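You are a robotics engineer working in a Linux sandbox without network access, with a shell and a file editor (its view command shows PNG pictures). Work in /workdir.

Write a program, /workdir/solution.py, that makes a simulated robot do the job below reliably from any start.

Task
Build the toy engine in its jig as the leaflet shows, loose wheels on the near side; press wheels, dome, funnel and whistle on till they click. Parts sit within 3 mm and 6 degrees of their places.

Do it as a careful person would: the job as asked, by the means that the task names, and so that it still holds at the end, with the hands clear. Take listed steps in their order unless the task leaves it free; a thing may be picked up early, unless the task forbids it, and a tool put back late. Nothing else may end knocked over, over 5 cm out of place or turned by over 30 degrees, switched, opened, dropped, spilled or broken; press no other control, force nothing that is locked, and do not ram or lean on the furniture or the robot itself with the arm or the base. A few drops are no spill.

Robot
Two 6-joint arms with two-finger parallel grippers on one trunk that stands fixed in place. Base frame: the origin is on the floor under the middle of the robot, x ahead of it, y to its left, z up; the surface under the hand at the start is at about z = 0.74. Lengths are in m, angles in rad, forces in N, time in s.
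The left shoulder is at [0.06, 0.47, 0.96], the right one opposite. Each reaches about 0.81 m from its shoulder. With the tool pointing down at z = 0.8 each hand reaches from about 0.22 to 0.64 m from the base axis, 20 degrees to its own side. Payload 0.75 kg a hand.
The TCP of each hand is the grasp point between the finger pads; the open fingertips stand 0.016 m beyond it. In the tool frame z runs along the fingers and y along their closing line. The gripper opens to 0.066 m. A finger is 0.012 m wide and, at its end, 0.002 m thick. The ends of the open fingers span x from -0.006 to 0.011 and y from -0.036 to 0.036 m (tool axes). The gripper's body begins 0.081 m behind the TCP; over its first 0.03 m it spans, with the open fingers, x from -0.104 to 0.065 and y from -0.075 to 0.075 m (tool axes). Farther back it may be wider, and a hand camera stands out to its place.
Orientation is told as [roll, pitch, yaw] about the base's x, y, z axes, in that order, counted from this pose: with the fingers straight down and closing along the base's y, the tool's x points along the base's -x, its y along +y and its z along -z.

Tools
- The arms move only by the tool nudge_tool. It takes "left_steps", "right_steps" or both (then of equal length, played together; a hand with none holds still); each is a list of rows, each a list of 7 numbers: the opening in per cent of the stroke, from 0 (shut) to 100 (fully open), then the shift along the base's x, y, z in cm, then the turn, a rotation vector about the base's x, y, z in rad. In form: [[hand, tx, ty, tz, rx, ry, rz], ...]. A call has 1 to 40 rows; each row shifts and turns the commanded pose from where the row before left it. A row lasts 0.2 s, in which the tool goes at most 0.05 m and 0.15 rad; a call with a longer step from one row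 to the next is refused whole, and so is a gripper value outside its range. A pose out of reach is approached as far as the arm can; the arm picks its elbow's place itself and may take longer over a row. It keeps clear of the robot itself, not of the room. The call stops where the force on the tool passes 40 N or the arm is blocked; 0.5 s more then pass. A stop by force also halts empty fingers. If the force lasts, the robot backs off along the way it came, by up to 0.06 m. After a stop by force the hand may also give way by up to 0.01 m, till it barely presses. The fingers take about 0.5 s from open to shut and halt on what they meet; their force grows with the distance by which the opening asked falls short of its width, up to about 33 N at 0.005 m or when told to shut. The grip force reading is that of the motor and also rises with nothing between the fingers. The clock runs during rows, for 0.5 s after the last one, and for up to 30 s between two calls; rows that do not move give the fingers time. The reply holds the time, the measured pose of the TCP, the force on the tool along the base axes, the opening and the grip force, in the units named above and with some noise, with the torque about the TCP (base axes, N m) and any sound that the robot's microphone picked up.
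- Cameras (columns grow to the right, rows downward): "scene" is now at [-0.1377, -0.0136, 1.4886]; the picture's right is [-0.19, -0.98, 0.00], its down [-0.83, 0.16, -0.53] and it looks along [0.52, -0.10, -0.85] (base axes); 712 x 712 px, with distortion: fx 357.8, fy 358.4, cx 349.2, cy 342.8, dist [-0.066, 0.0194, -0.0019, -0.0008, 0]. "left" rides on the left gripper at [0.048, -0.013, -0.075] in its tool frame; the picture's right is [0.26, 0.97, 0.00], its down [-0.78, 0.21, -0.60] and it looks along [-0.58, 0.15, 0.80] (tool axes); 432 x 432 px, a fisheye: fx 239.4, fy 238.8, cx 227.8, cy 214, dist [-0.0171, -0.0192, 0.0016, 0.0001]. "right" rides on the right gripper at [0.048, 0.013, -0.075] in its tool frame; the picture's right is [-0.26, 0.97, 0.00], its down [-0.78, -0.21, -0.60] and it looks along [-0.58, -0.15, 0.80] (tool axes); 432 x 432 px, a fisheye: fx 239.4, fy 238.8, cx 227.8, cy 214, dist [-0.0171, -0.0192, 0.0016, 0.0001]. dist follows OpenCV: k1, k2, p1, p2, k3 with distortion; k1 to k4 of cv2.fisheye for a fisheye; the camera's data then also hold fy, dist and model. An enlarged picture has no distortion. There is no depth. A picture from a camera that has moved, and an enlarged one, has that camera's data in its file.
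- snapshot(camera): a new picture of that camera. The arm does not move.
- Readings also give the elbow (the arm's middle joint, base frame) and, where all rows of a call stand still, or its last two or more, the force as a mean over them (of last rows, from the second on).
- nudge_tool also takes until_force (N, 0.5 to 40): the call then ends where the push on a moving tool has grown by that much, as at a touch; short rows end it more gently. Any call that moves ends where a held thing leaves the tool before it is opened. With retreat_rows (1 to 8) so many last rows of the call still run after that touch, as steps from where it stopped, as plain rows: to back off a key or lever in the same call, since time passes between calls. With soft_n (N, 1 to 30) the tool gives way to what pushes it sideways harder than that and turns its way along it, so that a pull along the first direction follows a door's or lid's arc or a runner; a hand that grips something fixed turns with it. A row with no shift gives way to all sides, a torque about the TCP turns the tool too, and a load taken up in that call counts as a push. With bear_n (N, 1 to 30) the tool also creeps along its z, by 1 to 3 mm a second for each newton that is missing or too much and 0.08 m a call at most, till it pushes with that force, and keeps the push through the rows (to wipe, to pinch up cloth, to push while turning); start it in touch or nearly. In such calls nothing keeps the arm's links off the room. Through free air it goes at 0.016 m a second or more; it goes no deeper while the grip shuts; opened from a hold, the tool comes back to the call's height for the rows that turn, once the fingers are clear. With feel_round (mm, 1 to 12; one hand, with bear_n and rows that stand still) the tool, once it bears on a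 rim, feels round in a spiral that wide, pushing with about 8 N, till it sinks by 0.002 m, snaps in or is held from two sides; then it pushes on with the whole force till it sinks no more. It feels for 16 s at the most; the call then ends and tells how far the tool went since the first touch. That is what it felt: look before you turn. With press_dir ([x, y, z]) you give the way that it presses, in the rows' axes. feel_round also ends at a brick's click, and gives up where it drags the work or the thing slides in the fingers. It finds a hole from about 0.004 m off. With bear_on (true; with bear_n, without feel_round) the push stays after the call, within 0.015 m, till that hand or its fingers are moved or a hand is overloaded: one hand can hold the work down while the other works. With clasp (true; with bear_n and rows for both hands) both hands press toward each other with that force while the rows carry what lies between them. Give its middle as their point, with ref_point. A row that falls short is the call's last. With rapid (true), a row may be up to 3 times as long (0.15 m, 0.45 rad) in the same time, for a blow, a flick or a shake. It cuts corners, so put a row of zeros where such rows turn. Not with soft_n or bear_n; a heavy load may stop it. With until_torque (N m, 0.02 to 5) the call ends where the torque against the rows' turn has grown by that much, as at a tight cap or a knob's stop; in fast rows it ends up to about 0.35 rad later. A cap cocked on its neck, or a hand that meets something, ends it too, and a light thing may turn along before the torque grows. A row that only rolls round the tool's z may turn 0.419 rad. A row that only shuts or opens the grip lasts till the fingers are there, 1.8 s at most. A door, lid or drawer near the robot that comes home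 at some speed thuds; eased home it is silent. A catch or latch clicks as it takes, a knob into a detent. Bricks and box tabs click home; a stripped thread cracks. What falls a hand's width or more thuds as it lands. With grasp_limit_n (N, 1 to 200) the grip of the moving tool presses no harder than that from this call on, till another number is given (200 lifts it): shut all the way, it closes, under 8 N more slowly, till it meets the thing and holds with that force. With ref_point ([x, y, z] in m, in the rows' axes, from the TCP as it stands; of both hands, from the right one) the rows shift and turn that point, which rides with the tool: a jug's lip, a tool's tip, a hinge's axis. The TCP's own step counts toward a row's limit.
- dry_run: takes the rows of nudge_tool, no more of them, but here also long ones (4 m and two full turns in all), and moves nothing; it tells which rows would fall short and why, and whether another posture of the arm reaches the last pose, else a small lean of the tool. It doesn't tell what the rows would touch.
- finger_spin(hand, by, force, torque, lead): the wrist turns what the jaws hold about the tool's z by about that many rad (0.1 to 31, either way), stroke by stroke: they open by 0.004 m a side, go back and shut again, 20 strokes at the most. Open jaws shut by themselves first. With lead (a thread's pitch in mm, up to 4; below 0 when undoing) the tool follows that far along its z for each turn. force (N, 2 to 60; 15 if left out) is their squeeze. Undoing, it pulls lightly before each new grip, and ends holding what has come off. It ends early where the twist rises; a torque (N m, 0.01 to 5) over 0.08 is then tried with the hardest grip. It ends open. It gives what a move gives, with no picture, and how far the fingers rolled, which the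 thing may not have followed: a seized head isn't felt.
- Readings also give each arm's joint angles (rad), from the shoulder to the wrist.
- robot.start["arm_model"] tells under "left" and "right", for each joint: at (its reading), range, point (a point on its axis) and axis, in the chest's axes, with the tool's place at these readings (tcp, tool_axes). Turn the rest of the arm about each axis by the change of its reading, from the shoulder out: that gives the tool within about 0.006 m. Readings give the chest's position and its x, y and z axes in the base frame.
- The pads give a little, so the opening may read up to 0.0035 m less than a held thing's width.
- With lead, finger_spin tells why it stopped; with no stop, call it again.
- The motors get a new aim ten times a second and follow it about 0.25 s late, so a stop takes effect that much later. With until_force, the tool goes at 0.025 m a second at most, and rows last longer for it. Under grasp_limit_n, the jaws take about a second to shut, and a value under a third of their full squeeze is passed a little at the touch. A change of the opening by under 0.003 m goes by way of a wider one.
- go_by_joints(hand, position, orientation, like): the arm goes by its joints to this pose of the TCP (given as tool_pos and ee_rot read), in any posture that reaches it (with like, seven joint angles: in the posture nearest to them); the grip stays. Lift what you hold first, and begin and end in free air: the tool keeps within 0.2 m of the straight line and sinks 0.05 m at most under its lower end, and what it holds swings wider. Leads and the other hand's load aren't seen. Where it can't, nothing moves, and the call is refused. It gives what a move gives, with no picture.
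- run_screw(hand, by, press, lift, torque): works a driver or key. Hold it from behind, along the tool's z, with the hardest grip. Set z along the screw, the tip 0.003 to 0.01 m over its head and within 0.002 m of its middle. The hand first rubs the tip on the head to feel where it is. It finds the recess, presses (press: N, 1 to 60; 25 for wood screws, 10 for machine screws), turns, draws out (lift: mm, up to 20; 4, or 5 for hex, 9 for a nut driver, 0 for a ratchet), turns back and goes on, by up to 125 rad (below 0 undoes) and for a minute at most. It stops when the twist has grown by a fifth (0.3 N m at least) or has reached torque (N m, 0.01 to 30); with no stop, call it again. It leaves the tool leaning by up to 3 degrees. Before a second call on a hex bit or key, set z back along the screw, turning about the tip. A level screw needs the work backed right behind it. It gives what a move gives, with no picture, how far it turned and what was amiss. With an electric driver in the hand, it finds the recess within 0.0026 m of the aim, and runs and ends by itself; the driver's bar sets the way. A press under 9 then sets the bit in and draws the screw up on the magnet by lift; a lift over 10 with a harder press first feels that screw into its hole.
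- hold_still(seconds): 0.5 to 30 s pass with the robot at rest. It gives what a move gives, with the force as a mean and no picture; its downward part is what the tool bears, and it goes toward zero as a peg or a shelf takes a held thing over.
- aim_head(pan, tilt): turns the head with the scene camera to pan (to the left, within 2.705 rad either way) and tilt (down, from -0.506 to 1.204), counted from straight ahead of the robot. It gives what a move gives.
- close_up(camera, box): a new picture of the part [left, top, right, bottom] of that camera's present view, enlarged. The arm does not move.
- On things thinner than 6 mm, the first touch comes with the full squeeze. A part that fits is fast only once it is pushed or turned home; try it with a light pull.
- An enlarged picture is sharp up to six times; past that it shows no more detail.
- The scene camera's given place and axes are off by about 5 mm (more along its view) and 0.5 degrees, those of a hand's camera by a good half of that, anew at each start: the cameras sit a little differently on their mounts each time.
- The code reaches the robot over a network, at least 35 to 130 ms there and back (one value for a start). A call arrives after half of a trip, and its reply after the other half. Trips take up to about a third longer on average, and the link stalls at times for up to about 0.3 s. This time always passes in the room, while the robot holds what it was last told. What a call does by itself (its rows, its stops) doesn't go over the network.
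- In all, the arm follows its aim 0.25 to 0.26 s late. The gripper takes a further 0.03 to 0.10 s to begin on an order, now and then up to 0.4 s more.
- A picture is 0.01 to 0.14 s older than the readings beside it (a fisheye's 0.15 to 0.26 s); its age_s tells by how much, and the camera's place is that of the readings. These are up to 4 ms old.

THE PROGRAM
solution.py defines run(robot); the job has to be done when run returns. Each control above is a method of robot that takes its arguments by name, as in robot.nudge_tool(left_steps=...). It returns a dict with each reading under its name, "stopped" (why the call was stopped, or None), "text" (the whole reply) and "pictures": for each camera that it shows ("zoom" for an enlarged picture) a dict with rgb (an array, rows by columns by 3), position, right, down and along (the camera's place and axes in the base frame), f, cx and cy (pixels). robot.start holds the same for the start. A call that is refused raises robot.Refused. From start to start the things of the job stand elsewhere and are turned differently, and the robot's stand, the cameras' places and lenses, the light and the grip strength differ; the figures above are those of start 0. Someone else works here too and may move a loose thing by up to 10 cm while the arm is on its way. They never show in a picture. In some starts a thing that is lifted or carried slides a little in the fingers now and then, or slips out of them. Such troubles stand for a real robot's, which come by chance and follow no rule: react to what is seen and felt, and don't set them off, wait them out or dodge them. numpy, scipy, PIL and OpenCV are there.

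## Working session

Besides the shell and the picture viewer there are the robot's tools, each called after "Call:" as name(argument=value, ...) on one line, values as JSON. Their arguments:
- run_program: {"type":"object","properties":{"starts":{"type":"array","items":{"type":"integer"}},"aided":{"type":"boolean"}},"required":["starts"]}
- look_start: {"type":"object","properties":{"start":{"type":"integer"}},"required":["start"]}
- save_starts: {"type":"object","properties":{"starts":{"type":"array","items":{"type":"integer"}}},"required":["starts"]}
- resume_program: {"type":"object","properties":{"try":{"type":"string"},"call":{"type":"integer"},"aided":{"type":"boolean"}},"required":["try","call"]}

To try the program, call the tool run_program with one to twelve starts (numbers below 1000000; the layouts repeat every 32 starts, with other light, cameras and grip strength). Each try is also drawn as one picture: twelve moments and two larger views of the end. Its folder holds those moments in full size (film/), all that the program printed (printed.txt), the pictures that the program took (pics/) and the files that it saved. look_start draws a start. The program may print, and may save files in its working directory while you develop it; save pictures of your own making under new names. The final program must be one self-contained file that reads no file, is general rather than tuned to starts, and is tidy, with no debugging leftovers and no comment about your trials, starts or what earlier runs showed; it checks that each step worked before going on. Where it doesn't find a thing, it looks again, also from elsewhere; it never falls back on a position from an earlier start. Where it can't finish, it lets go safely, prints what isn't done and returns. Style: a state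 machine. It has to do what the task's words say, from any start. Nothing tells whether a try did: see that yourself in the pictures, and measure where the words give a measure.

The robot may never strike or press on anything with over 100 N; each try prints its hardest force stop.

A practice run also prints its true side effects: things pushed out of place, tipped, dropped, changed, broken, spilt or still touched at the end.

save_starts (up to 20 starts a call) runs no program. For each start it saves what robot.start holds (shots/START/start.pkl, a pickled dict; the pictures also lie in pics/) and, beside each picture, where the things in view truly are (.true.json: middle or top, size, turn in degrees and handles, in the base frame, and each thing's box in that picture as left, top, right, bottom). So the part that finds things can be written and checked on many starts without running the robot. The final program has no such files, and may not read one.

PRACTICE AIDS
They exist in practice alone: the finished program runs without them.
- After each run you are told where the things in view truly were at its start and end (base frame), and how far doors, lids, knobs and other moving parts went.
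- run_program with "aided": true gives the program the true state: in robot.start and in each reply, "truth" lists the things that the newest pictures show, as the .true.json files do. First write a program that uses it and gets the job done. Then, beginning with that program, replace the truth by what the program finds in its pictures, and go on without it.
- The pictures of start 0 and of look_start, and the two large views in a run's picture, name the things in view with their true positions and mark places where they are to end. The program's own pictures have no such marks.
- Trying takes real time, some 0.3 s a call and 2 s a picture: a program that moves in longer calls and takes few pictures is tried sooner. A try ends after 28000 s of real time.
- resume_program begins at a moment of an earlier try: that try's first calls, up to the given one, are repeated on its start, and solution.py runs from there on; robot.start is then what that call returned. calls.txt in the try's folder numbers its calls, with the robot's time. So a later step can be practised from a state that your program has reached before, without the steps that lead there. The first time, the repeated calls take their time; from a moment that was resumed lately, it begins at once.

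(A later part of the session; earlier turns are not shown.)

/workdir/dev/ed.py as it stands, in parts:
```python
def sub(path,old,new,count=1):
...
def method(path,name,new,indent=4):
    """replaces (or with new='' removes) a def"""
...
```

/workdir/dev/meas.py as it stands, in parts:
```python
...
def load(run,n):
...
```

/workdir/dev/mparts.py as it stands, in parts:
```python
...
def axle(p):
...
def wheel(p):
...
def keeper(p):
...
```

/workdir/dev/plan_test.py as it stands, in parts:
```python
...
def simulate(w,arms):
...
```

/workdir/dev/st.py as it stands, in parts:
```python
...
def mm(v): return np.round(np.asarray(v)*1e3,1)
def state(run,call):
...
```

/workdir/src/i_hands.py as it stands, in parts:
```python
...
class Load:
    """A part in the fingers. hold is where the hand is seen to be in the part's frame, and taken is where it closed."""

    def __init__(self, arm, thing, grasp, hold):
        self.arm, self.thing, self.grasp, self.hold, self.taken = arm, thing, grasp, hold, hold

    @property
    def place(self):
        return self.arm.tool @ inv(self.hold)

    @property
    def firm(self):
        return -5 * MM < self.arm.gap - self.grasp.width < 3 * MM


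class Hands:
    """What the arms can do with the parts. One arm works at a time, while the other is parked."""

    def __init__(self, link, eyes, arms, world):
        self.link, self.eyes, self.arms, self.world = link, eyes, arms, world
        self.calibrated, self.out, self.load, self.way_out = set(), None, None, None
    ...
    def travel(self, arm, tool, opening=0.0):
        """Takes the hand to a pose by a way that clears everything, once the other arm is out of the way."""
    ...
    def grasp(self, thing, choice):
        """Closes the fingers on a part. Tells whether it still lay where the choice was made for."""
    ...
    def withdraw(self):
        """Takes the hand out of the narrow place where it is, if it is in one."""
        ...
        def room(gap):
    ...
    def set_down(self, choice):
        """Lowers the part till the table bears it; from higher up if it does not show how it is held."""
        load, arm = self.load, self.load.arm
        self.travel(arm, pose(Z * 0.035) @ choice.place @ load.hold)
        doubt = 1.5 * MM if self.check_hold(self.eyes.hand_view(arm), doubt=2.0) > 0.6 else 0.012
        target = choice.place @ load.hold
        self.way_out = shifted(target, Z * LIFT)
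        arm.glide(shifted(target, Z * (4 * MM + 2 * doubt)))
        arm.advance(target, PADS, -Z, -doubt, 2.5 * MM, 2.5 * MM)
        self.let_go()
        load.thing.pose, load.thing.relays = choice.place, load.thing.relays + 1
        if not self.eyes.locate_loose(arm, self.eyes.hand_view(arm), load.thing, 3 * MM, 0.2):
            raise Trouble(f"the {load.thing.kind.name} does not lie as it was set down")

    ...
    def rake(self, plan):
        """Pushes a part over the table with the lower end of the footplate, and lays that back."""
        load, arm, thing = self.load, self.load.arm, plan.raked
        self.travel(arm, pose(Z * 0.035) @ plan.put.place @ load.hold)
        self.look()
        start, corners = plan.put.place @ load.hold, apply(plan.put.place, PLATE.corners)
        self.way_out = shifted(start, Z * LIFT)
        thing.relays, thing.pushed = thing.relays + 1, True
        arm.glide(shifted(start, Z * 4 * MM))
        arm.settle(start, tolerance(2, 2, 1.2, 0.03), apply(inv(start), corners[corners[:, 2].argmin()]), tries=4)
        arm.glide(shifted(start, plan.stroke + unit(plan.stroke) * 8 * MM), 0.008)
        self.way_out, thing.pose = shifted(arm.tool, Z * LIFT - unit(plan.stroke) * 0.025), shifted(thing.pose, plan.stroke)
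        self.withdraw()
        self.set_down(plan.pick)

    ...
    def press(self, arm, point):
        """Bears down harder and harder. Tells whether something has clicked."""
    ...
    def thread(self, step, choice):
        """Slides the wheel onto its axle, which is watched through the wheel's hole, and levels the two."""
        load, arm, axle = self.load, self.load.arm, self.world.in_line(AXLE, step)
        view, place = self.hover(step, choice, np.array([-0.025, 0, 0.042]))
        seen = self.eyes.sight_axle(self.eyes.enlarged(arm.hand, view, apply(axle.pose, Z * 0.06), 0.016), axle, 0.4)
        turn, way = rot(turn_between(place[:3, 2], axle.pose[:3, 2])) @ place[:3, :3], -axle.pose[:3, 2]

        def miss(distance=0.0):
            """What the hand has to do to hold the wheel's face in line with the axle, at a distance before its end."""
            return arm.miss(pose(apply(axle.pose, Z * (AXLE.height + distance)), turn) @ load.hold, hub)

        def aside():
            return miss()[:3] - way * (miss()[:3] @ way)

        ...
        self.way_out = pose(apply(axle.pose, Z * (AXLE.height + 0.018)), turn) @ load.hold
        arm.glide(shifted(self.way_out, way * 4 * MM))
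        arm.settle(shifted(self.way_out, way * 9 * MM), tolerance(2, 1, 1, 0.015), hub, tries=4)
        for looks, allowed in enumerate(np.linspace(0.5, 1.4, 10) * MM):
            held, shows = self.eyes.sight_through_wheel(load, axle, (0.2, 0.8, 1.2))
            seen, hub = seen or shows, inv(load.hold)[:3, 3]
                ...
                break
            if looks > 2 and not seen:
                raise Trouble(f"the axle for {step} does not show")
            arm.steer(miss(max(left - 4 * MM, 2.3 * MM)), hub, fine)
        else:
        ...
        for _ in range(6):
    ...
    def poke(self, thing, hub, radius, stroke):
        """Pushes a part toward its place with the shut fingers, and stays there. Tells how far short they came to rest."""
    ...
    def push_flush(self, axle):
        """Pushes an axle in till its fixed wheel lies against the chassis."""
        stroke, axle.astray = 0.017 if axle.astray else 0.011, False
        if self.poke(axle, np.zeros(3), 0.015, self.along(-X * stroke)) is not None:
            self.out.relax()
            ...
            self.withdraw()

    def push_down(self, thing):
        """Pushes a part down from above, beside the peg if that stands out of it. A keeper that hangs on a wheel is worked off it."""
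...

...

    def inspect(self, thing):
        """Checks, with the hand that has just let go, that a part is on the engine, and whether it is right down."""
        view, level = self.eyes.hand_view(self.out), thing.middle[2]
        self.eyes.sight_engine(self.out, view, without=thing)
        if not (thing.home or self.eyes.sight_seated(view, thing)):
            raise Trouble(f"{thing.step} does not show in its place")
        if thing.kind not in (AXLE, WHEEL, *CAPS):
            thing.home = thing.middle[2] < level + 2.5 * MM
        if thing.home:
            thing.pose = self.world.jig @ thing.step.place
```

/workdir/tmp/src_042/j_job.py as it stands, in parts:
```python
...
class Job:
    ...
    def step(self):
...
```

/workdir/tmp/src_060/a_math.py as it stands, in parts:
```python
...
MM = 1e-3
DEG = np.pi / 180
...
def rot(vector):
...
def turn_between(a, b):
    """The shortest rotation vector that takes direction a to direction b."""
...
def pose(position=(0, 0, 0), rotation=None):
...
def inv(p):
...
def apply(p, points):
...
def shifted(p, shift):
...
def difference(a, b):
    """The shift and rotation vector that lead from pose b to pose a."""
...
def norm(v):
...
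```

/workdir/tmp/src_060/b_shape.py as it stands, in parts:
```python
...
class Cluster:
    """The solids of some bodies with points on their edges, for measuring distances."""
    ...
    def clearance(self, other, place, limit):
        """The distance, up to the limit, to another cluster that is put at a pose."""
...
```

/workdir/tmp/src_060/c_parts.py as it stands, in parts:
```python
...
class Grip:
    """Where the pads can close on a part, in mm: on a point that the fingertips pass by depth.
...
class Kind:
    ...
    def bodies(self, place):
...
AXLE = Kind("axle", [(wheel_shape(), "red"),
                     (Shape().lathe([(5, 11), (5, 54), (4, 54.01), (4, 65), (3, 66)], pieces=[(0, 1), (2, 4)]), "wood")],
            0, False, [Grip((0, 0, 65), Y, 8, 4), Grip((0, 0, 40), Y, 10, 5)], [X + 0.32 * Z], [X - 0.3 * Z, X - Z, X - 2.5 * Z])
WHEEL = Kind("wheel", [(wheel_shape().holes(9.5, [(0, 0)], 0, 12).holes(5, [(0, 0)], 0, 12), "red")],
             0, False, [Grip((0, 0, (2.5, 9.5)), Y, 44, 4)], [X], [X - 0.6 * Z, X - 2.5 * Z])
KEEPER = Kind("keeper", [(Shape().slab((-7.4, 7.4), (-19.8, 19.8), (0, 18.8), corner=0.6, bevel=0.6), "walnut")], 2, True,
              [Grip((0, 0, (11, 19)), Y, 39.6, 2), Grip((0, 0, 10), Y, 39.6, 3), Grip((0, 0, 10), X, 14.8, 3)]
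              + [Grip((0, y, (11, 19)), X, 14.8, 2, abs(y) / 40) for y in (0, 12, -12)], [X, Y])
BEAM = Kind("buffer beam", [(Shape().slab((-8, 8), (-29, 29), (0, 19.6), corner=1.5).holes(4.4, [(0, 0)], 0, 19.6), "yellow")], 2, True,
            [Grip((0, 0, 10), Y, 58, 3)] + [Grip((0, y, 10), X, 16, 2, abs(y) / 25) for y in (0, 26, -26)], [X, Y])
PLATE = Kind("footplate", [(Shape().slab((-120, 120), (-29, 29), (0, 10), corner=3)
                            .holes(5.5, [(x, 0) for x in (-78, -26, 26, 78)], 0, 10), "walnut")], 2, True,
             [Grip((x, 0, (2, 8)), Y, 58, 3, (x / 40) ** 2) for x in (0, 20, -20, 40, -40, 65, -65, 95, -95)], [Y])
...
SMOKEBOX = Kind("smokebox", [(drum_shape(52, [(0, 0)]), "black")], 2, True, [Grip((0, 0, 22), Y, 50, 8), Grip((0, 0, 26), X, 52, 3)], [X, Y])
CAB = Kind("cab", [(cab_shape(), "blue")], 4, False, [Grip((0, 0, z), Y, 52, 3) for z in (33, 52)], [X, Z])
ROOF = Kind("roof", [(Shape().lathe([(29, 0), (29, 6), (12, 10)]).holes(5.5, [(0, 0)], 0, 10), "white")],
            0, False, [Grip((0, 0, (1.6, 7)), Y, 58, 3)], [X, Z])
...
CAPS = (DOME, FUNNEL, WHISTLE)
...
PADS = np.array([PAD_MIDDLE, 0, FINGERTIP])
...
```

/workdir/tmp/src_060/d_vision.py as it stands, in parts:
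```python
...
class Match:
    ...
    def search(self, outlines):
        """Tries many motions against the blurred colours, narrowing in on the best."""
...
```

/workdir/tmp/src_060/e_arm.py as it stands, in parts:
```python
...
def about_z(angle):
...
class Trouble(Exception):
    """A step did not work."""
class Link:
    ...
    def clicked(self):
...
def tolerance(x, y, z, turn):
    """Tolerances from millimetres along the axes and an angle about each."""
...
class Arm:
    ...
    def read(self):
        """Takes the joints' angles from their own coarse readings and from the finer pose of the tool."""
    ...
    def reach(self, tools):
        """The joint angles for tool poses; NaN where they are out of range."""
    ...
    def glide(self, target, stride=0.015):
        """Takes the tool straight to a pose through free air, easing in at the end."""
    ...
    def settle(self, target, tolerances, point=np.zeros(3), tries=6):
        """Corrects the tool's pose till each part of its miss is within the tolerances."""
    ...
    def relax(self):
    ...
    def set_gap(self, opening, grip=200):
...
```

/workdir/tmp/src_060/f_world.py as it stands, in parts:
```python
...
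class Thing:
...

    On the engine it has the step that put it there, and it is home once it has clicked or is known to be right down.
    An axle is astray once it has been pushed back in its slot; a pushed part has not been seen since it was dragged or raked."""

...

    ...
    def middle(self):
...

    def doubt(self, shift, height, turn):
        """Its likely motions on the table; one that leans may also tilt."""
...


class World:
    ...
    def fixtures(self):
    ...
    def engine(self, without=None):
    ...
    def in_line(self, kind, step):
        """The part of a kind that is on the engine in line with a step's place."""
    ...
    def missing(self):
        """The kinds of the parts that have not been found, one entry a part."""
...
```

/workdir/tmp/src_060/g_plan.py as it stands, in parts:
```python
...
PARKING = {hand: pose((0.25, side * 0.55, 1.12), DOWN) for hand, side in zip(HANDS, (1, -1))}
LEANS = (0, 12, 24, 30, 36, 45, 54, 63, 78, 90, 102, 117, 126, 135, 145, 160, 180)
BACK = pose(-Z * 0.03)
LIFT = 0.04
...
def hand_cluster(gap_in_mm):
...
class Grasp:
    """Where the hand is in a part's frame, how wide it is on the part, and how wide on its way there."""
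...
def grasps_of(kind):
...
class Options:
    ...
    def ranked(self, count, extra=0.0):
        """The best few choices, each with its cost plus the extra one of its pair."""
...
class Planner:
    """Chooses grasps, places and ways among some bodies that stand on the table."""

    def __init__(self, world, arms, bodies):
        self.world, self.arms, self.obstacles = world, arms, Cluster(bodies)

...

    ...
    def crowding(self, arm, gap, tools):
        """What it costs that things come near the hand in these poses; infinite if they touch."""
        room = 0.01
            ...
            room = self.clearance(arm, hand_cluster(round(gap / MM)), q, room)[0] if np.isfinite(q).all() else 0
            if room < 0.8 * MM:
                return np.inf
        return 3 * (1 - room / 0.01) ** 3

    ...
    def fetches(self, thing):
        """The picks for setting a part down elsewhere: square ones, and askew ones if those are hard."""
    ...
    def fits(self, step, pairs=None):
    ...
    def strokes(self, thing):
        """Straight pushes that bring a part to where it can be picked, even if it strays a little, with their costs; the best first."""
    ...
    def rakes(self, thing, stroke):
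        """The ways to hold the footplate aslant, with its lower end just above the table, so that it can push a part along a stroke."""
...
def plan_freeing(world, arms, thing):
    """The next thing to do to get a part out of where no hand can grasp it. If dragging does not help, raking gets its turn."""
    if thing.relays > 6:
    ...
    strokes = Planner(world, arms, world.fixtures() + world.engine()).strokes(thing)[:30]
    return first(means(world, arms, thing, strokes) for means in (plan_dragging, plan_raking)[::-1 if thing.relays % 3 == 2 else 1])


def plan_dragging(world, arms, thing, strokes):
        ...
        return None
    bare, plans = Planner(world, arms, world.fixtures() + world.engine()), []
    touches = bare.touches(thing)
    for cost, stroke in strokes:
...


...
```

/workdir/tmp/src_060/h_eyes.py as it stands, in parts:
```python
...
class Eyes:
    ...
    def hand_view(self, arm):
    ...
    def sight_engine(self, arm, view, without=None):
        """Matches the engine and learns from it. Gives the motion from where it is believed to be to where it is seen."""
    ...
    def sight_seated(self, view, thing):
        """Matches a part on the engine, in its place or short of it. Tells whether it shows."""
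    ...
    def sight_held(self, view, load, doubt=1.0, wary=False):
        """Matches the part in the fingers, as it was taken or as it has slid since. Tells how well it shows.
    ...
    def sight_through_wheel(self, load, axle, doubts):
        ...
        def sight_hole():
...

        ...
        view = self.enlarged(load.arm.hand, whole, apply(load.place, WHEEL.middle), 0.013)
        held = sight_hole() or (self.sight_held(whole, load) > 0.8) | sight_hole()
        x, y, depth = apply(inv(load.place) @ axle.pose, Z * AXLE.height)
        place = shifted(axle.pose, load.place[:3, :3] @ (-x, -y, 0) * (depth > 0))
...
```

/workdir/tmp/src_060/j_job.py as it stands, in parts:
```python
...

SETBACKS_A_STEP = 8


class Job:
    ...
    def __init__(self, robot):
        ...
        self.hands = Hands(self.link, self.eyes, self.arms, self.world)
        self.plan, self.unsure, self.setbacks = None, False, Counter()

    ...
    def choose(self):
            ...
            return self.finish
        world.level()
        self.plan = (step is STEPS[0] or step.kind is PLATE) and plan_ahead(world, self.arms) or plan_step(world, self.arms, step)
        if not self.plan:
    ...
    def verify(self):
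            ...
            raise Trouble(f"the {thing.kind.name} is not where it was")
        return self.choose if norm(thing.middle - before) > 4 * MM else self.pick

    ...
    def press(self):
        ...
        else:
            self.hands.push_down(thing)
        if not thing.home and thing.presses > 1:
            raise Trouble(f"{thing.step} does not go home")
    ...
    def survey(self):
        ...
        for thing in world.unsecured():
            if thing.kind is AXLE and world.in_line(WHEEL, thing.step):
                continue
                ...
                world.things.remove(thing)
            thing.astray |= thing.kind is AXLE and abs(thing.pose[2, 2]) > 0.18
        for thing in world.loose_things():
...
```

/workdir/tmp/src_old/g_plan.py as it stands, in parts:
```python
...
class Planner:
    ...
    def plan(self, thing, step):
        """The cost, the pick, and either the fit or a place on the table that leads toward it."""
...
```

```bash
cd /workdir; cat > tmp/e.py <<'E'
exec(open('/workdir/dev/ed.py').read())
# 1 rake first; wide berth for drags
sub('g','''    """Chooses grasps, places and ways among some bodies that stand on the table."""

    def __init__(self, world, arms, bodies):
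        self.world, self.arms, self.obstacles = world, arms, Cluster(bodies)''','''    """Chooses grasps, places and ways among some bodies that stand on the table, from which the hand has to keep a berth."""

    def __init__(self, world, arms, bodies, berth=0.8 * MM):
        self.world, self.arms, self.obstacles, self.berth = world, arms, Cluster(bodies), berth''')
sub('g','''            if room < 0.8 * MM:
                return np.inf''','''            if room < self.berth:
                return np.inf''')
sub('g','''"""What it costs that things come near the hand in these poses; infinite if they touch."""''','''"""What it costs that things come near the hand in these poses; infinite within the berth."""''')
sub('g','If dragging does not help, raking gets its turn.','If raking does not help, dragging gets its turn.')
sub('g','(plan_dragging, plan_raking)[::-1','(plan_raking, plan_dragging)[::-1')
sub('g','''    bare, plans = Planner(world, arms, world.fixtures() + world.engine()), []
    touches''','''    bare, plans = Planner(world, arms, world.fixtures() + world.engine(), berth=7 * MM), []
    touches''')
# 2 verify, loop guard
sub('j','norm(thing.middle - before) > 4 * MM','norm((thing.middle - before)[:2]) > 4 * MM')
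sub('j','SETBACKS_A_STEP = 8\n','SETBACKS_A_STEP, PLANS_A_STEP = 8, 60\n')
sub('j','self.plan, self.unsure, self.setbacks = None, False, Counter()','self.plan, self.unsure, self.setbacks, self.plans = None, False, Counter(), Counter()')
sub('j','''        world.level()
''','''        self.plans[step] += 1
        if self.plans[step] > PLANS_A_STEP:
            return self.give_up
        world.level()
''')
# 3 grips
sub('c','''            [Grip((0, 0, 10), Y, 58, 3)] + [Grip((0, y, 10), X, 16, 2, abs(y) / 25) for y in (0, 26, -26)], [X, Y])''',
'''            [Grip((0, 0, 10), Y, 58, 3)] + [Grip((x, 0, (12, 19)), Y, 58, 2, 1.5) for x in (6, -6)]
            + [Grip((0, y, 10), X, 16, 2, abs(y) / 25) for y in (0, 26, -26)], [X, Y])''')
# 4 turned in the fingers
sub('i','''        return -5 * MM < self.arm.gap - self.grasp.width < 3 * MM
''','''        return -5 * MM < self.arm.gap - self.grasp.width < 3 * MM

    def tool_for(self, choice):
        """The hand's pose that puts the part where a choice has it, if it is still held about as that was made for."""
        if norm(difference(self.hold, choice.grasp.tool)[3:]) > 0.2:
            raise Trouble(f"the {self.thing.kind.name} has turned in the fingers")
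        return choice.place @ self.hold
''')
sub('i','''        target = choice.place @ load.hold
        self.way_out = shifted(target, Z * LIFT)''','''        target = load.tool_for(choice)
        self.way_out = shifted(target, Z * LIFT)''')
sub('i','start, corners = plan.put.place @ load.hold, apply','start, corners = load.tool_for(plan.put), apply')
# 5 keeper
method('i','push_down','''
    def centre(self, keeper):
        """Closes the fingers lightly just above a keeper's place, so that it drops in if one of its ends hangs on a wheel."""
        pairs = [(arm, Grasp(grasp.tool, 0.056, 0.06)) for arm in self.arms for grasp in grasps_of(KEEPER) if grasp.width > 0.03]
        for choice in Planner(self.world, self.arms, self.world.bodies(keeper)).fits(keeper.step, pairs).ranked(1):
            arm = choice.arm
            self.travel(arm, shifted(choice.tool, Z * 0.03), opening=choice.grasp.opening)
            self.way_out = arm.tool
            self.eyes.sight_engine(arm, self.eyes.hand_view(arm), without=keeper)
            arm.glide(shifted(choice.tool, Z * 5 * MM))
            arm.settle(choice.tool, tolerance(0.6, 1, 0.8, 0.02), PADS, tries=4)
            arm.set_gap(0.033, grip=5)
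            arm.set_gap(choice.grasp.opening)
            self.withdraw()

    def push_down(self, thing):
        """Pushes a part down from above, beside the peg if that stands out of it."""
        top = Z * thing.kind.height + X * 0.013 * (thing.kind in (SMOKEBOX, CAB, ROOF))
        high = max(0, thing.middle[2] - apply(self.world.jig @ thing.step.place, thing.kind.middle)[2])
        self.link.clicked()
        if (short := self.poke(thing, top, 0, -Z * (high + (0.018 if thing.kind is KEEPER else 0.008)))) is None:
            raise Trouble(f"no hand can get at {thing.step} to press it")
        thing.home = self.press(self.out, PADS) if thing.kind in CAPS else abs(short) < 2.5 * MM
        self.out.relax()
        self.withdraw()
        if short < -3.5 * MM and not thing.home:
            self.world.things.remove(thing)
            raise Trouble(f"the fingers do not feel {thing.step}")
''')
method('i','inspect','''
    def inspect(self, thing):
        """Checks, with the hand that has just let go, that a part is on the engine, and whether it is right down.

        A keeper that does not show is left to be felt for."""
        view, level = self.eyes.hand_view(self.out), thing.middle[2]
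        self.eyes.sight_engine(self.out, view, without=thing)
        shows = thing.home or self.eyes.sight_seated(view, thing)
        if not shows and thing.kind is not KEEPER:
            raise Trouble(f"{thing.step} does not show in its place")
        if thing.kind not in (AXLE, WHEEL, *CAPS):
            thing.home = shows and thing.middle[2] < level + 2.5 * MM
        if thing.home or thing.kind is KEEPER:
            thing.pose = self.world.jig @ thing.step.place
''')
sub('j','''        else:
            self.hands.push_down(thing)''','''        else:
            if thing.kind is KEEPER:
                self.hands.centre(thing)
            self.hands.push_down(thing)''')
sub('j','''            if thing.kind is AXLE and world.in_line(WHEEL, thing.step):''','''            if thing.kind is KEEPER or thing.kind is AXLE and world.in_line(WHEEL, thing.step):''')
# 6 threading
sub('j','thing.astray |= thing.kind is AXLE and abs(thing.pose[2, 2]) > 0.18','thing.astray |= thing.tipped')
sub('f','''    def doubt(self, shift, height, turn):''','''    @property
    def tipped(self):
        """Whether it is an axle that has tipped too far in its slot to take a wheel. More will do if pushing has not levelled it."""
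        return self.kind is AXLE and abs(self.pose[2, 2]) > 0.12 + 0.025 * self.presses

    def doubt(self, shift, height, turn):''')
sub('f','An axle is astray once it has been pushed back in its slot;','An axle is astray once it has slid or tipped in its slot;')
sub('i','''        turn, way = rot(turn_between(place[:3, 2], axle.pose[:3, 2]))''','''        if axle.tipped:
            axle.astray = True
            raise Trouble(f"{axle.step} has tipped")
        turn, way = rot(turn_between(place[:3, 2], axle.pose[:3, 2]))''')
sub('i','''        stroke, axle.astray = 0.017 if axle.astray else 0.011, False
''','''        stroke, axle.astray, axle.presses = 0.017 if axle.astray else 0.011, False, axle.presses + 1
''')
sub('i','''            if looks > 2 and not seen:
                raise Trouble(f"the axle for {step} does not show")''','''            if looks > 2 and not (held and seen):
                raise Trouble(f"{axle.step} does not show through its wheel")''')
sub('h','''        held = sight_hole() or (self.sight_held(whole, load) > 0.8) | sight_hole()
''','''        held = sight_hole() or self.sight_held(whole, load) > 0 and sight_hole()
''')
E
python3 tmp/e.py && python3 dev/mk.py halt=12 && (Q=1 timeout 500 python3 dev/plan_test.py 8 25 > tmp/pt1.txt & Q=1 timeout 500 python3 dev/plan_test.py 1 27 31 > tmp/pt2.txt; wait; cat tmp/pt1.txt tmp/pt2.txt)
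```

```text
2868 lines
{'axle': 48, 'wheel': 32, 'keeper': 126, 'buffer beam': 126, 'footplate': 131, 'boiler': 283, 'smokebox': 84, 'cab': 64, 'roof': 32, 'dome': 32, 'funnel': 54, 'whistle': 32} 0.7s
8 [ 0.43 -0.05] 5s rel 1 ahead 0 clear 0 buffer beam none
25 [0.48 0.  ] 37s rel 2 ahead 2 clear 2 foo r24>66 1.8+2.5 RAKE roof [ -21. -103.] dip 90 23s; roo r17>17 2.2+0.2 AHEAD; buf l36>36 3.8+1.5 AHEAD; whi l12>12 0.1+0.1 CLEAR; foo r12>12 0.1+0.2 CLEAR
{'axle': 48, 'wheel': 32, 'keeper': 126, 'buffer beam': 126, 'footplate': 131, 'boiler': 283, 'smokebox': 84, 'cab': 64, 'roof': 32, 'dome': 32, 'funnel': 54, 'whistle': 32} 0.7s
1 [ 0.53 -0.01] 22s rel 5 ahead 1 clear 0 whe l43>43 3.7+1.1 AHEAD; foo r45>65 1.5+7.2 RAKE buffer beam [42. 96.] dip 70 15s
27 [0.48 0.  ] 28s rel 2 ahead 2 clear 1 foo r45>45 1.4+1.6 RAKE roof [45. 66.] dip 90 16s; roo l36>36 1.8+0.7 AHEAD; kee l29>29 1.1+0.5 AHEAD; smo r0>0 0.0+0.0 CLEAR
31 [ 0.43 -0.06] 15s rel 1 ahead 2 clear 1 foo r21>21 2.4+0.5 AHEAD 6s; buf l43>43 2.8+2.0 AHEAD; roo r0>0 0.1+0.0 CLEAR
```

```bash
cd /workdir; cat > tmp/l8b.py <<'E'
__name__='x'
exec(open('/workdir/dev/plan_test.py').read())
exec(open('/workdir/dev/st.py').read().split('\n',1)[1])
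for r in ('060_start8','060_start40'):
    n=int(sorted(glob.glob(f'/workdir/runs/{r}/s*.pkl'))[0][-8:-4])
    job=state(r,n); w=job.world; w.level()
    print(r,n,[(t.kind.name,mm(apply(inv(w.jig),t.middle)).round()) for t in w.things if norm(t.middle-w.jig[:3,3])<0.16], [k.name for k in w.missing()])
    out=simulate(w,job.arms); print('; '.join(o for o in out if re.search('[A-Z]',o) or 'buf' in o))
E
head -3 dev/st.py; sed -i '1a import re' tmp/l8b.py; python3 tmp/l8b.py; python3 tmp/l8.py
```

```text
"""loads a saved job state offline: exec this, then job=state('045_start4',391)"""
exec(open('/workdir/dev/lib.py').read())
def mm(v): return np.round(np.asarray(v)*1e3,1)
060_start8 98 [('footplate', array([-118.,  -40.,    5.])), ('wheel', array([137.,  54.,   6.])), ('buffer beam', array([27., 38., 10.]))] []
foo r30>60 0.4+9.0 RAKE buffer beam [  20. -103.] dip 90 34s; kee l0>0 0.0+0.0 REL; buf l24>24 0.3+0.7; buf r12>12 2.5+0.1
060_start40 100 [('footplate', array([-118.,  -40.,    5.])), ('wheel', array([137.,  54.,   6.])), ('buffer beam', array([27., 38., 10.]))] []
foo r30>60 0.4+9.0 RAKE buffer beam [  21. -103.] dip 90 34s; kee l0>0 0.0+0.0 REL; buf l24>24 0.3+0.7; buf r12>12 2.5+0.1
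[27.  37.7  9.8] [[ 1.   -0.04]
 [ 0.04  1.  ]]
room -0.001985343478033974
0 -110 inf []
0 -100 inf []
0 -90 inf [(np.float64(4.3), 0.058, array([-0.24, -0.01, -0.97]))]
0 -80 inf [(np.float64(4.7), 0.058, array([-0.29,  0.03, -0.96]))]
0 -70 inf []
0 -55 inf []
0 -40 inf []
0 20 inf []
6 -110 2.8 [(np.float64(2.8), 0.058, array([-0.21, -0.01, -0.98]))]
6 -100 3.0 [(np.float64(3.0), 0.058, array([-0.21, -0.01, -0.98]))]
6 -90 3.1 [(np.float64(3.1), 0.058, array([-0.21, -0.01, -0.98]))]
6 -80 3.3 [(np.float64(3.3), 0.058, array([-0.21, -0.01, -0.98]))]
6 -70 5.0 [(np.float64(5.0), 0.058, array([-0.21, -0.01, -0.98]))]
6 -55 inf []
6 -40 inf []
6 20 inf []
12 -110 1.5 [(np.float64(1.5), 0.058, array([-0.21, -0.01, -0.98]))]
12 -100 1.8 [(np.float64(1.8), 0.058, array([-0.21, -0.01, -0.98]))]
12 -90 2.5 [(np.float64(2.5), 0.058, array([-0.21, -0.01, -0.98]))]
12 -80 2.7 [(np.float64(2.7), 0.058, array([-0.21, -0.01, -0.98]))]
12 -70 4.5 [(np.float64(4.5), 0.058, array([-0.21, -0.01, -0.98]))]
12 -55 inf [(np.float64(2.4), 0.058, array([-0.15,  0.16, -0.98]))]
12 -40 4.4 [(np.float64(4.4), 0.058, array([-0., -0., -1.]))]
12 20 inf []
```

```bash
cd /workdir; for r in 060_start8 060_start40 059_start8 059_start40; do echo == $r; grep -E 'PLAN.*(RAKE|DRAG|buffer)|DRAGGED|TROUBLE' runs/$r/o.txt | cut -c1-210 | awk '{k=$0; sub(/^ *[0-9]+ PLAN s[0-9]+/,"",k); k=substr(k,1,60); if(k!=p)print; p=k}' | head -14; done
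```

```text
== 060_start8
 192 PLAN s98 [the axle at +52 mm] buffer beam at [461. -16.] right lean 32 cost 11.1 DRAG [ 44. -67.] 43s
 244   DRAGGED True buffer beam touch [  5. -17.  10.] stroke [ 44. -67.] hand [ 44. -65.  -0.] [('fer beam', [0.458, -0.01, 0.75], 0, -178.0)] [('fer beam', [0.46, -0.018, 0.75], 0, 177.0)]
 261 PLAN s133 [the axle at +52 mm] buffer beam at [465. -20.] right lean 32 cost 10.7 DRAG [ 58. -88.] 15s
 296   DRAGGED True buffer beam touch [ 6. -0.  8.] stroke [ 58. -88.] hand [ 55. -88.   2.] [('fer beam', [0.46, -0.018, 0.75], 0, 177.0)] [('fer beam', [0.459, -0.022, 0.75], 0, 177.0)]
 316 PLAN s162 [the axle at +52 mm] footplate at [316. -93.] right lean 24>46 w 58.0 cost 0.3+8.8 RAKE buffer beam [ 21. 103.] 63s
 385 PLAN s171 [the axle at +52 mm] footplate at [316. -93.] right lean 30>60 w 58.0 cost 0.4+9.5 RAKE buffer beam [  20. -103.] 28s
 466 PLAN s186 [the axle at +52 mm] footplate at [316. -93.] right lean 24>46 w 58.0 cost 0.3+9.4 RAKE buffer beam [ 21. 103.] 33s
 492 PLAN s191 [the axle at +52 mm] footplate at [316. -93.] right lean 30>60 w 58.0 cost 0.4+9.5 RAKE buffer beam [  20. -103.] 40s
 600 PLAN s211 [the axle at +52 mm] footplate at [316. -93.] right lean 24>46 w 58.0 cost 0.3+9.3 RAKE buffer beam [ 21. 103.] 25s
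 622 PLAN s216 [the axle at +52 mm] footplate at [316. -93.] right lean 30>60 w 58.0 cost 0.4+9.5 RAKE buffer beam [  20. -103.] 25s
 925 PLAN s311 [the axle at +52 mm] buffer beam at [ 465. -120.] right lean 32 cost 5.1 DRAG [54. 11.] 10s
 948 TROUBLE something holds the right hand up
 957 PLAN s331 [the axle at +52 mm] buffer beam at [ 465. -117.] right lean 24 cost 5.2 DRAG [ 15. -78.] 11s
 982 TROUBLE something holds the right hand up
== 060_start40
 196 PLAN s100 [the axle at +52 mm] buffer beam at [461. -10.] right lean 32 cost 11.0 DRAG [ 45. -66.] 46s
 246   DRAGGED True buffer beam touch [  6. -17.  10.] stroke [ 45. -66.] hand [ 45. -65.  -1.] [('fer beam', [0.458, -0.01, 0.75], 0, -178.0)] [('fer beam', [0.464, -0.014, 0.75], 0, -177.0)]
 264 PLAN s132 [the axle at +52 mm] buffer beam at [468. -12.] right lean 16 cost 8.2 DRAG [ 54. -10.] 22s
 302   DRAGGED True buffer beam touch [ 5.  0. 10.] stroke [ 54. -10.] hand [ 54. -11.  -0.] [('fer beam', [0.464, -0.014, 0.75], 0, -177.0)] [('fer beam', [0.48, -0.014, 0.748], 90, 1.0)]
 320 PLAN s161 [the axle at +52 mm] buffer beam at [462.   5.] left lean 40 cost 6.4 DRAG [66. 45.] 52s
 353   DRAGGED False buffer beam touch [17. -0. 10.] stroke [66. 45.] hand [ 23. -19.  -2.] [('fer beam', [0.48, -0.014, 0.748], 90, 1.0)] [('fer beam', [0.48, -0.014, 0.748], 90, 1.0)]
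 353 PLAN s166 [the axle at +52 mm] buffer beam at [485. -13.] left lean 40 cost 4.5 DRAG [ -1. 105.] 25s
 373 TROUBLE something holds the left hand up
 382 PLAN s185 [the axle at +52 mm] buffer beam at [484. -12.] right lean 24 cost 4.9 DRAG [ 92. -91.] 8s
 419   DRAGGED True buffer beam touch [6. 0. 8.] stroke [ 92. -91.] hand [ 92. -92.  -0.] [('fer beam', [0.48, -0.014, 0.748], 90, 1.0)] [('fer beam', [0.486, -0.022, 0.75], 180, -2.0)]
 441 PLAN s217 [the axle at +52 mm] buffer beam at [490. -20.] right lean 33>33 w 16.0 cost 2.8+1.7 to [ 614. -473.] 7s
 463 TROUBLE something holds the right hand up
 473 PLAN s236 [the axle at +52 mm] buffer beam at [489. -20.] right lean 33>33 w 16.0 cost 3.0+1.7 to [ 614. -473.] 8s
 495 TROUBLE something holds the right hand up
== 059_start8
 189 PLAN s98 [the axle at +52 mm] buffer beam at [461. -16.] right lean 32 cost 10.3 DRAG [ 44. -67.] 15s
 246   DRAGGED True buffer beam touch [  6. -18.  10.] stroke [ 44. -67.] hand [ 42. -68.  -0.] [('fer beam', [0.458, -0.01, 0.75], 0, -178.0)] [('fer beam', [0.462, -0.012, 0.75], 0, -177.0)]
 264 PLAN s144 [the axle at +52 mm] buffer beam at [466. -16.] left lean 40 cost 8.1 DRAG [31. 74.] 10s
 310   DRAGGED True buffer beam touch [ 3. 19. 10.] stroke [31. 74.] hand [28. 76.  2.] [('fer beam', [0.462, -0.012, 0.75], 0, -177.0)] [('fer beam', [0.463, -0.012, 0.75], 0, 167.0)]
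 349 PLAN s195 [the axle at +52 mm] footplate at [316. -93.] right lean 30>60 w 58.0 cost 0.4+7.1 RAKE buffer beam [  20. -103.] 26s
 416 TROUBLE something holds the right hand up
 454 PLAN s251 [the axle at +52 mm] buffer beam at [468. -16.] left lean 40 cost 4.9 DRAG [67. 44.] 14s
 505   DRAGGED True buffer beam touch [ 8. 17. 10.] stroke [67. 44.] hand [66. 46.  2.] [('fer beam', [0.463, -0.012, 0.75], 0, 167.0)] [('fer beam', [0.48, -0.012, 0.748], 90, 12.0)]
 556   DRAGGED True wheel touch [0. 0. 6.] stroke [29. 41.] hand [30. 44.  2.] [('ed wheel', [0.361, 0.287, 0.746], 0, -33.0)] [('ed wheel', [0.389, 0.325, 0.746], 0, -31.0)]
 591   DRAGGED True keeper touch [0. 0. 9.] stroke [50.  2.] hand [49.  2.  2.] [('t keeper', [0.232, 0.18, 0.749], 0, 56.0)] [('t keeper', [0.282, 0.18, 0.749], 0, 56.0)]
 636   DRAGGED True buffer beam touch [  8. -17.  10.] stroke [ 48. -15.] hand [ 47. -22.   2.] [('fer beam', [0.48, -0.012, 0.748], 90, 12.0)] [('fer beam', [0.469, -0.011, 0.748], 90, -81.0)]
 678   DRAGGED True roof touch [0. 0. 5.] stroke [ 27. -42.] hand [ 22. -45.   1.] [('cab roof', [0.361, -0.278, 0.745], 0, 152.0)] [('cab roof', [0.367, -0.289, 0.745], 0, 152.0)]
 715   DRAGGED True footplate touch [-0. -0.  5.] stroke [20. 46.] hand [22. 46.  1.] [('ootplate', [0.292, -0.127, 0.745], 0, -119.0)] [('ootplate', [0.3, -0.109, 0.745], 0, -119.0)]
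== 059_start40
 192 PLAN s98 [the axle at +52 mm] buffer beam at [462. -10.] right lean 32 cost 10.2 DRAG [ 45. -66.] 15s
 251   DRAGGED True buffer beam touch [  6. -18.  10.] stroke [ 45. -66.] hand [ 43. -67.  -1.] [('fer beam', [0.458, -0.01, 0.75], 0, -178.0)] [('fer beam', [0.458, -0.01, 0.75], 0, -178.0)]
 269 PLAN s146 [the axle at +52 mm] buffer beam at [460.  -7.] right lean 32 cost 8.5 DRAG [  73. -108.] 5s
 320   DRAGGED True buffer beam touch [  9. -17.   8.] stroke [  73. -108.] hand [  71. -110.    4.] [('fer beam', [0.458, -0.01, 0.75], 0, -178.0)] [('fer beam', [0.458, -0.011, 0.75], 0, -178.0)]
 338 PLAN s200 [the axle at +52 mm] footplate at [316. -89.] right lean 24>46 w 58.0 cost 0.4+8.9 RAKE buffer beam [ 20. 103.] 19s
 450 PLAN s263 [the axle at +52 mm] buffer beam at [466.  16.] left lean 32 cost 4.1 DRAG [44. 67.] 13s
 500   DRAGGED True buffer beam touch [ 1. 19. 10.] stroke [44. 67.] hand [42. 70.  2.] [('fer beam', [0.462, 0.015, 0.75], 0, -170.0)] [('fer beam', [0.463, 0.016, 0.75], 0, -170.0)]
 517 PLAN s306 [the axle at +52 mm] buffer beam at [467.  18.] left lean 32 cost 6.3 DRAG [30. 74.] 6s
 560   DRAGGED True buffer beam touch [ 1. 19. 10.] stroke [30. 74.] hand [29. 75.  2.] [('fer beam', [0.463, 0.016, 0.75], 0, -170.0)] [('fer beam', [0.464, 0.016, 0.75], 0, -168.0)]
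 577 PLAN s351 [the axle at +52 mm] buffer beam at [468.  18.] left lean 32 cost 4.8 DRAG [51. 21.] 26s
 635   DRAGGED True buffer beam touch [ 0.  0. 10.] stroke [51. 21.] hand [52. 22.  0.] [('fer beam', [0.464, 0.016, 0.75], 0, -168.0)] [('fer beam', [0.48, 0.02, 0.748], 90, -19.0)]
 671   DRAGGED False wheel touch [0. 0. 6.] stroke [-36. -34.] hand [-82. -12.   0.] [('ed wheel', [0.581, 0.269, 0.746], 0, -10.0)] []
 706   DRAGGED True keeper touch [0. 0. 9.] stroke [36. 34.] hand [34. 38.  3.] [('t keeper', [0.232, 0.18, 0.749], 0, 56.0)] [('t keeper', [0.232, 0.18, 0.749], 0, 57.0)]
 728   DRAGGED False buffer beam touch [ 0.  0. 10.] stroke [40. 29.] hand [ 1.  1. -2.] [('fer beam', [0.48, 0.02, 0.748], 90, -19.0)] [('fer beam', [0.48, 0.02, 0.748], 90, -19.0)]
```

```bash
cd /workdir; cat > tmp/l8c.py <<'E'
__name__='x'
import re
exec(open('/workdir/dev/plan_test.py').read())
exec(open('/workdir/dev/st.py').read().split('\n',1)[1])
for r,n in (('060_start8',311),('059_start40',263),('060_start40',217)):
    job=state(r,n); w=job.world; w.level()
    for t in w.things: t.relays=min(t.relays,1)
    print(r,n,[(t.kind.name,mm(apply(inv(w.jig),t.middle)).round(),(inv(w.jig)@t.pose)[:2,1].round(2)) for t in w.things if norm(t.middle-w.jig[:3,3])<0.12], [k.name for k in w.missing()])
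    out=simulate(w,job.arms); print('; '.join(o for o in out if re.search('[A-Z]',o) or 'buf' in o))
E
python3 tmp/l8c.py
```

```text
060_start8 311 [('buffer beam', array([ 32., -66.,   8.]), array([0.26, 0.96]))] []
foo r30>40 0.5+7.7 RAKE buffer beam [ 15. -78.] dip 70 28s; kee l0>0 0.0+0.0 REL; buf l24>24 0.3+0.7; buf r27>63 0.7+2.1
059_start40 263 [('buffer beam', array([32., 64., 10.]), array([-0.18,  0.98]))] []
the axle at +52 mm NOPLAN [at [0.54 0.36] picks 29/3 fits 68/3]; kee l0>0 0.0+0.0 REL; buf l24>24 0.3+0.7; the buffer beam at -110 mm NOPLAN [at [0.47 0.02] picks 125/0 fits 91/3]
060_start40 217 [('buffer beam', array([55., 28., 10.]), array([0.04, 1.  ]))] []
buf r10>10 3.5+0.9 AHEAD; kee l0>0 0.0+0.0 REL; buf l24>24 0.3+0.7; buf r0>0 0.0+0.0
```

```bash
cd /workdir; grep -n 'RAKE call' runs/060_start8/o.txt runs/059_start40/o.txt runs/059_start8/o.txt; awk '/RAKE call/{f=1} f{print; n++} n>34{exit}' runs/060_start8/o.txt | cut -c1-220; cat dev/x2.py | cut -c1-260
```

```text
runs/060_start8/o.txt:154: 868 RAKE call 273 real 1355
runs/059_start40/o.txt:131: 386 RAKE call 221 real 407
runs/059_start8/o.txt:120: 403 RAKE call 214 real 443
 868 RAKE call 273 real 1355
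 879   engine v93 1.00/76 [-0.6 -0.4  0.6]
 879   held v93 0.98 n 199 0.98  [-0.1  0.1  0.  -0.7 -1.3 -3.1] gap 57.7
 882   settle n 1 [ 0.5  1.1  0.9  4.8 -5.6  5.7]
 898   held v94 1.00 n 193 1.00  [ 0.1  0.  -0.2 -0.2 -2.2 -2.4] gap 57.7
 902   adv False n 4 end -1.5 miss [-1.  -1.7 -0.2 -4.1  2.3  0.7] lag [0.8 1.4 2.5]
 905   gap 66.0 -> 66.1
 907   locate footplate v95 1.00/197 True [ 1.   2.3  0.1 -0.   0.  -5.5]
 907 SURVEY call 297 real 1391
 916   engine v96 0.90/102 [-0.2 -0.3  0.3]
 916   locate buffer beam v97 0.65/108 True [ -15.1   11.3    0.5   -0.    -0.  -223.9]
 916   examine buffer beam True
 925   survey missing [] fallen [('buffer beam', array([ 465., -120.,  752.]))]
 925 PLAN s311 [the axle at +52 mm] buffer beam at [ 465. -120.] right lean 32 cost 5.1 DRAG [54. 11.] 10s
 925 DRAG call 311 real 1423
 944   locate buffer beam v105 0.83/32 True [  0.4   2.2  -1.9  -0.    0.  -43.3]
 946   locate buffer beam v106 0.93/39 True [-0.7  0.9 -3.8  0.   0.  35.6]
 948 TROUBLE something holds the right hand up
 948 RECOVER call 321 real 1437
 949 SURVEY call 322 real 1437
 957   survey missing [] fallen [('buffer beam', array([ 465., -117.,  742.]))]
 957 PLAN s331 [the axle at +52 mm] buffer beam at [ 465. -117.] right lean 24 cost 5.2 DRAG [ 15. -78.] 11s
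 957 DRAG call 331 real 1462
 977   locate buffer beam v114 0.67/37 True [  2.6   1.1  -2.   -0.   -0.  -50.1]
 980   locate buffer beam v115 0.70/41 True [ 0.3 -0.9 -0.9  0.  -0.  46. ]
 982 TROUBLE something holds the right hand up
 982 RECOVER call 342 real 1477
 984 SURVEY call 343 real 1477
 991   survey missing [] fallen [('buffer beam', array([ 468., -116.,  745.]))]
 991 PLAN s352 [the axle at +52 mm] buffer beam at [ 468. -116.] right lean 40 cost 4.6 DRAG [ 21. -51.] 10s
 991 DRAG call 352 real 1503
1010   locate buffer beam v123 0.73/42 True [ -3.8   1.4   2.    0.   -0.  109.3]
1013   locate buffer beam v124 0.89/33 True [-1.2 -1.2 -3.8  0.  -0.  -8.8]
1015   settle n 1 [ 0.1 -0.6 -0.3  4.1 -0.6 -6.5]
1023   DRAGGED True buffer beam touch [0. 0. 8.] stroke [ 21. -51.] hand [ 16. -50.  -2.] [('fer beam', [0.462, -0.112, 0.75], 0, 169.0)] [('fer beam', [0.461, -0.116, 0.75], 0, 172.0)]
W=[None]
def TW():
    j=_J[0]; p=apply(j.world.jig,(0,W[0].step.y,.033)); out=[]
    for name,dx in (('axle',0),('loose',-.028)):
        t=[x for x in j.link.readings['truth'] if name in x['name'] and norm(np.array(x['centre'])-p-(dx,0,0))<.025]
        out+=[(round((x['centre'][0]-p[0])*1e3),round(x['centre'][2]*1e3),x['tilt']) for x in t]
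    return out
def tips(a):
    J=inv(_J[0].world.jig)@a.tool; t=[apply(J,(PAD_MIDDLE,s*a.gap/2,FINGERTIP)) for s in (1,-1)]; t.sort(key=lambda v:-v[0]); return mm(np.r_[t[0][::2],t[1][::2]])
_p=Hands.pinch
def pinch(s,w,*a):
    W[0]=w
    try: _p(s,w,*a); P('PINCH',a,w.step,w.home,TW())
    finally: W[0]=None
Hands.pinch=pinch
wrapm(Arm,'bear',lambda s,r,a,k: W[0] and P('T',a[0].round(),tips(s),TW()))
wrapm(Arm,'set_gap',lambda s,r,a,k: W[0] and P('T gap',mm(s.gap),tips(s),TW()))
wrapm(Arm,'settle',lambda s,r,a,k: W[0] and P('T set',tips(s),TW()))
def TT(s,thing):
    t=[x for x in s.link.readings['truth'] if thing.kind.name.split()[-1] in x['name'] and ('loose' in x['name'])==(thing.kind is WHEEL) and ('roof' in x['name'])==(thing.kind is ROOF)]
    p=apply(s.world.jig@thing.step.place,thing.kind.middle); t.sort(key=lambda x:norm(np.array(x['centre'])-p))
    return [(mm(np.array(x['centre'])-p).round(),x['tilt'],x.get('yaw')) for x in t[:1]]
wrapm(Hands,'inspect',lambda s,r,a,k,pre=lambda s,t: P('TRUE',t.step,TT(s,t)): 0)
_pf=Hands.push_flush
def push_flush(s,a):
    W[0]=a
    try: P('T before flush',TW()); _pf(s,a); P('T after flush',TW())
    finally: W[0]=None
Hands.push_flush=push_flush
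```

```bash
cd /workdir; cat > tmp/l8d.py <<'E'
exec(open('/workdir/dev/st.py').read())
job=state('060_start8',98); w=job.world; w.level(); t=min((t for t in w.things if t.kind is BEAM),key=lambda t:norm(t.middle-w.jig[:3,3]))
t.pose=shifted(t.pose,X*2*MM)
pl=Planner(w,job.arms,w.fixtures()+w.engine())
for c,s in pl.strokes(t)[:30]:
    r=pl.rakes(t,s); b=r and r.ranked(1)
    print('%.1f'%c,mm(s[:2]).round(),'ang %.0f'%np.degrees(np.arctan2(s[0],abs(s[1]))),r and len(r.places)//4,b and ('%.1f'%b[0].cost,b[0].arm.hand,mm(apply(inv(w.jig)@b[0].place,PLATE.middle)).round(),'dip %.0f'%np.degrees(np.arcsin(min(1,abs(b[0].place[2,0])))),'room',mm(pl.room(PLATE,b[0].place))))
E
python3 tmp/l8d.py
```

```text
1.8 [ 21. 103.] ang 11 2 ('7.2', 'right', array([ 55., -14., 124.]), 'dip 90', 'room', np.float64(5.2))
1.9 [40. 97.] ang 23 None None
2.2 [ 74. -31.] ang 67 None None
2.3 [ 66. -45.] ang 56 None None
2.4 [45. 66.] ang 34 None None
3.8 [ 44. -67.] ang 34 None None
3.9 [ 15. -78.] ang 11 1 ('7.5', 'left', array([ 55.,  90., 124.]), 'dip 90', 'room', np.float64(4.5))
3.9 [ 30. -74.] ang 22 None None
4.3 [54. 11.] ang 79 None None
4.3 [ 56. -57.] ang 45 None None
4.4 [55. -0.] ang 90 None None
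4.5 [51. 21.] ang 68 None None
4.7 [31. 74.] ang 23 None None
4.8 [16. 78.] ang 11 2 ('7.1', 'right', array([ 55., -14., 124.]), 'dip 90', 'room', np.float64(5.2))
5.1 [ 40. -97.] ang 22 None None
5.2 [  20. -103.] ang 11 1 ('8.0', 'left', array([ 55.,  90., 124.]), 'dip 90', 'room', np.float64(4.5))
6.1 [127. -26.] ang 79 None None
6.5 [ -0. -80.] ang -0 8 ('4.6', 'right', array([ 53.,  84., 124.]), 'dip 90', 'room', np.float64(4.0))
6.6 [46. 30.] ang 56 None None
6.6 [ 11. -54.] ang 11 1 ('7.4', 'left', array([ 55.,  90., 124.]), 'dip 90', 'room', np.float64(4.5))
6.6 [ 21. -51.] ang 22 None None
6.7 [152. -31.] ang 79 None None
6.7 [39. 39.] ang 45 None None
6.8 [ 54. -11.] ang 79 None None
7.1 [ 51. -21.] ang 67 None None
7.2 [ 46. -31.] ang 56 None None
7.3 [31. 46.] ang 34 None None
7.6 [ 30. -46.] ang 34 None None
8.0 [  6. -29.] ang 11 1 ('7.4', 'left', array([ 55.,  90., 124.]), 'dip 90', 'room', np.float64(4.5))
8.0 [ 11. -28.] ang 22 None None
```

```bash
cd /workdir; cat > tmp/l8e.py <<'E'
exec(open('/workdir/dev/st.py').read())
job=state('060_start8',98); w=job.world; w.level(); t=min((t for t in w.things if t.kind is BEAM),key=lambda t:norm(t.middle-w.jig[:3,3]))
if len(sys.argv)>1:
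    for g in BEAM.grips[1:3]: g.across=np.sign(g.across)*float(sys.argv[1])*MM
pl=Planner(w,job.arms,w.fixtures()+w.engine()); print(w.jig[:3,3])
ys=(-64,-54,-44,-34,-20,0,20,38,50,64); print(ys)
for th in (-12,-6,0,6,12,25):
    row=[]
    for y in ys:
        t.pose=w.jig@pose(np.array([28.3+28*abs(np.sin(th*DEG)),y,0])*MM,about_z(th*DEG)); f=pl.fetches(t).ranked(1)
        row.append('%.1f/%d/%.0f'%(f[0].cost,f[0].grasp.width*1e3,1e3*pl.clearance(f[0].arm,hand_cluster(round(f[0].grasp.opening*1e3)),f[0].arm.reach(f[0].tool),.01)[0]) if f else '   -    ')
    print(th,' '.join(row),flush=True)
E
python3 tmp/l8e.py > tmp/a.txt & python3 tmp/l8e.py 8.5 > tmp/b.txt; wait; cat tmp/a.txt tmp/b.txt
```

```text
[ 0.43 -0.05  0.74]
(-64, -54, -44, -34, -20, 0, 20, 38, 50, 64)
-12    -     6.0/58/1 3.3/58/4 4.8/58/4    -        -        -        -        -        -    
-6    -        -     3.0/58/2 3.7/58/2 5.8/58/2    -        -        -        -        -    
0    -        -     3.3/58/2 4.2/58/2    -        -        -        -        -        -    
6 3.2/58/4 4.3/58/4 6.2/58/1    -        -        -        -        -        -        -    
12 4.5/58/2    -     3.5/58/1 4.5/58/1 3.3/16/3 4.3/16/3    -        -        -        -    
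25 3.4/16/1 3.4/16/1 2.5/16/3 2.2/16/3 2.1/16/4 1.9/16/5 2.9/16/4 2.6/16/3 2.9/16/4    -    
[ 0.43 -0.05  0.74]
(-64, -54, -44, -34, -20, 0, 20, 38, 50, 64)
-12 3.8/58/1 4.2/58/1 2.6/58/4 3.9/58/2 6.1/58/2    -        -        -        -        -    
-6 3.1/58/2 3.5/58/3 3.4/58/2 4.4/58/2    -        -        -        -        -        -    
0    -     4.7/58/2 2.7/58/4 3.8/58/4    -        -        -        -        -        -    
6 3.1/58/2 3.2/58/3 4.5/58/2    -        -        -        -        -        -        -    
12 4.2/58/4 5.4/58/1 3.5/58/1 4.5/58/1 3.3/16/3 4.3/16/3    -        -        -        -    
25 3.4/16/1 3.4/16/1 2.5/16/3 2.2/16/3 2.1/16/4 1.9/16/5 2.9/16/4 2.6/16/3 2.9/16/4    -    
```

```bash
cd /workdir; sed -i 's/^LEANS = (0, 12, 24,/LEANS = (0, 12, 18, 24,/' src/g_plan.py; sed -i 's/^ys=.*/ys=(-58,-54,-50,-46,-42,-38,-34,-28); print(ys)/; s/for th in .*/for th in (-6,-2,0,2,6):/' tmp/l8e.py; python3 tmp/l8e.py > tmp/a.txt & python3 tmp/l8e.py 7.5 > tmp/b.txt; wait; cat tmp/a.txt tmp/b.txt
```

```text
[ 0.43 -0.05  0.74]
(-58, -54, -50, -46, -42, -38, -34, -28)
-6    -        -     2.8/58/2 3.0/58/2 3.1/58/2 3.4/58/2 3.7/58/2 4.4/58/2
-2    -        -     3.4/58/1 3.6/58/1 3.9/58/1 4.2/58/1 4.7/58/1 5.6/58/1
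0    -        -     3.0/58/2 3.2/58/2 3.4/58/2 3.8/58/2 4.2/58/2 5.2/58/2
2    -     4.6/58/2 3.4/58/2 3.9/58/1 4.1/58/2 4.4/58/2 5.1/58/1 6.2/58/2
6 3.8/58/4 4.3/58/4 4.5/58/1 4.7/58/1 6.5/58/2    -        -        -    
[ 0.43 -0.05  0.74]
(-58, -54, -50, -46, -42, -38, -34, -28)
-6 3.8/58/2 4.0/58/2 3.6/58/1 3.8/58/1 4.1/58/1 4.4/58/1 3.2/58/4 3.9/58/4
-2 3.8/58/2 3.9/58/2 2.8/58/3 2.9/58/3 3.2/58/3 3.6/58/3 4.1/58/3 5.1/58/3
0    -        -     2.8/58/3 2.6/58/4 2.9/58/4 3.3/58/4 3.8/58/4 4.9/58/4
2 4.3/58/2 4.4/58/3 2.9/58/3 3.2/58/3 3.5/58/3 3.9/58/3 4.6/58/3    -    
6 3.7/58/1 3.6/58/2 3.7/58/2 4.6/58/1 5.1/58/1 5.6/58/2 6.8/58/1    -    
```

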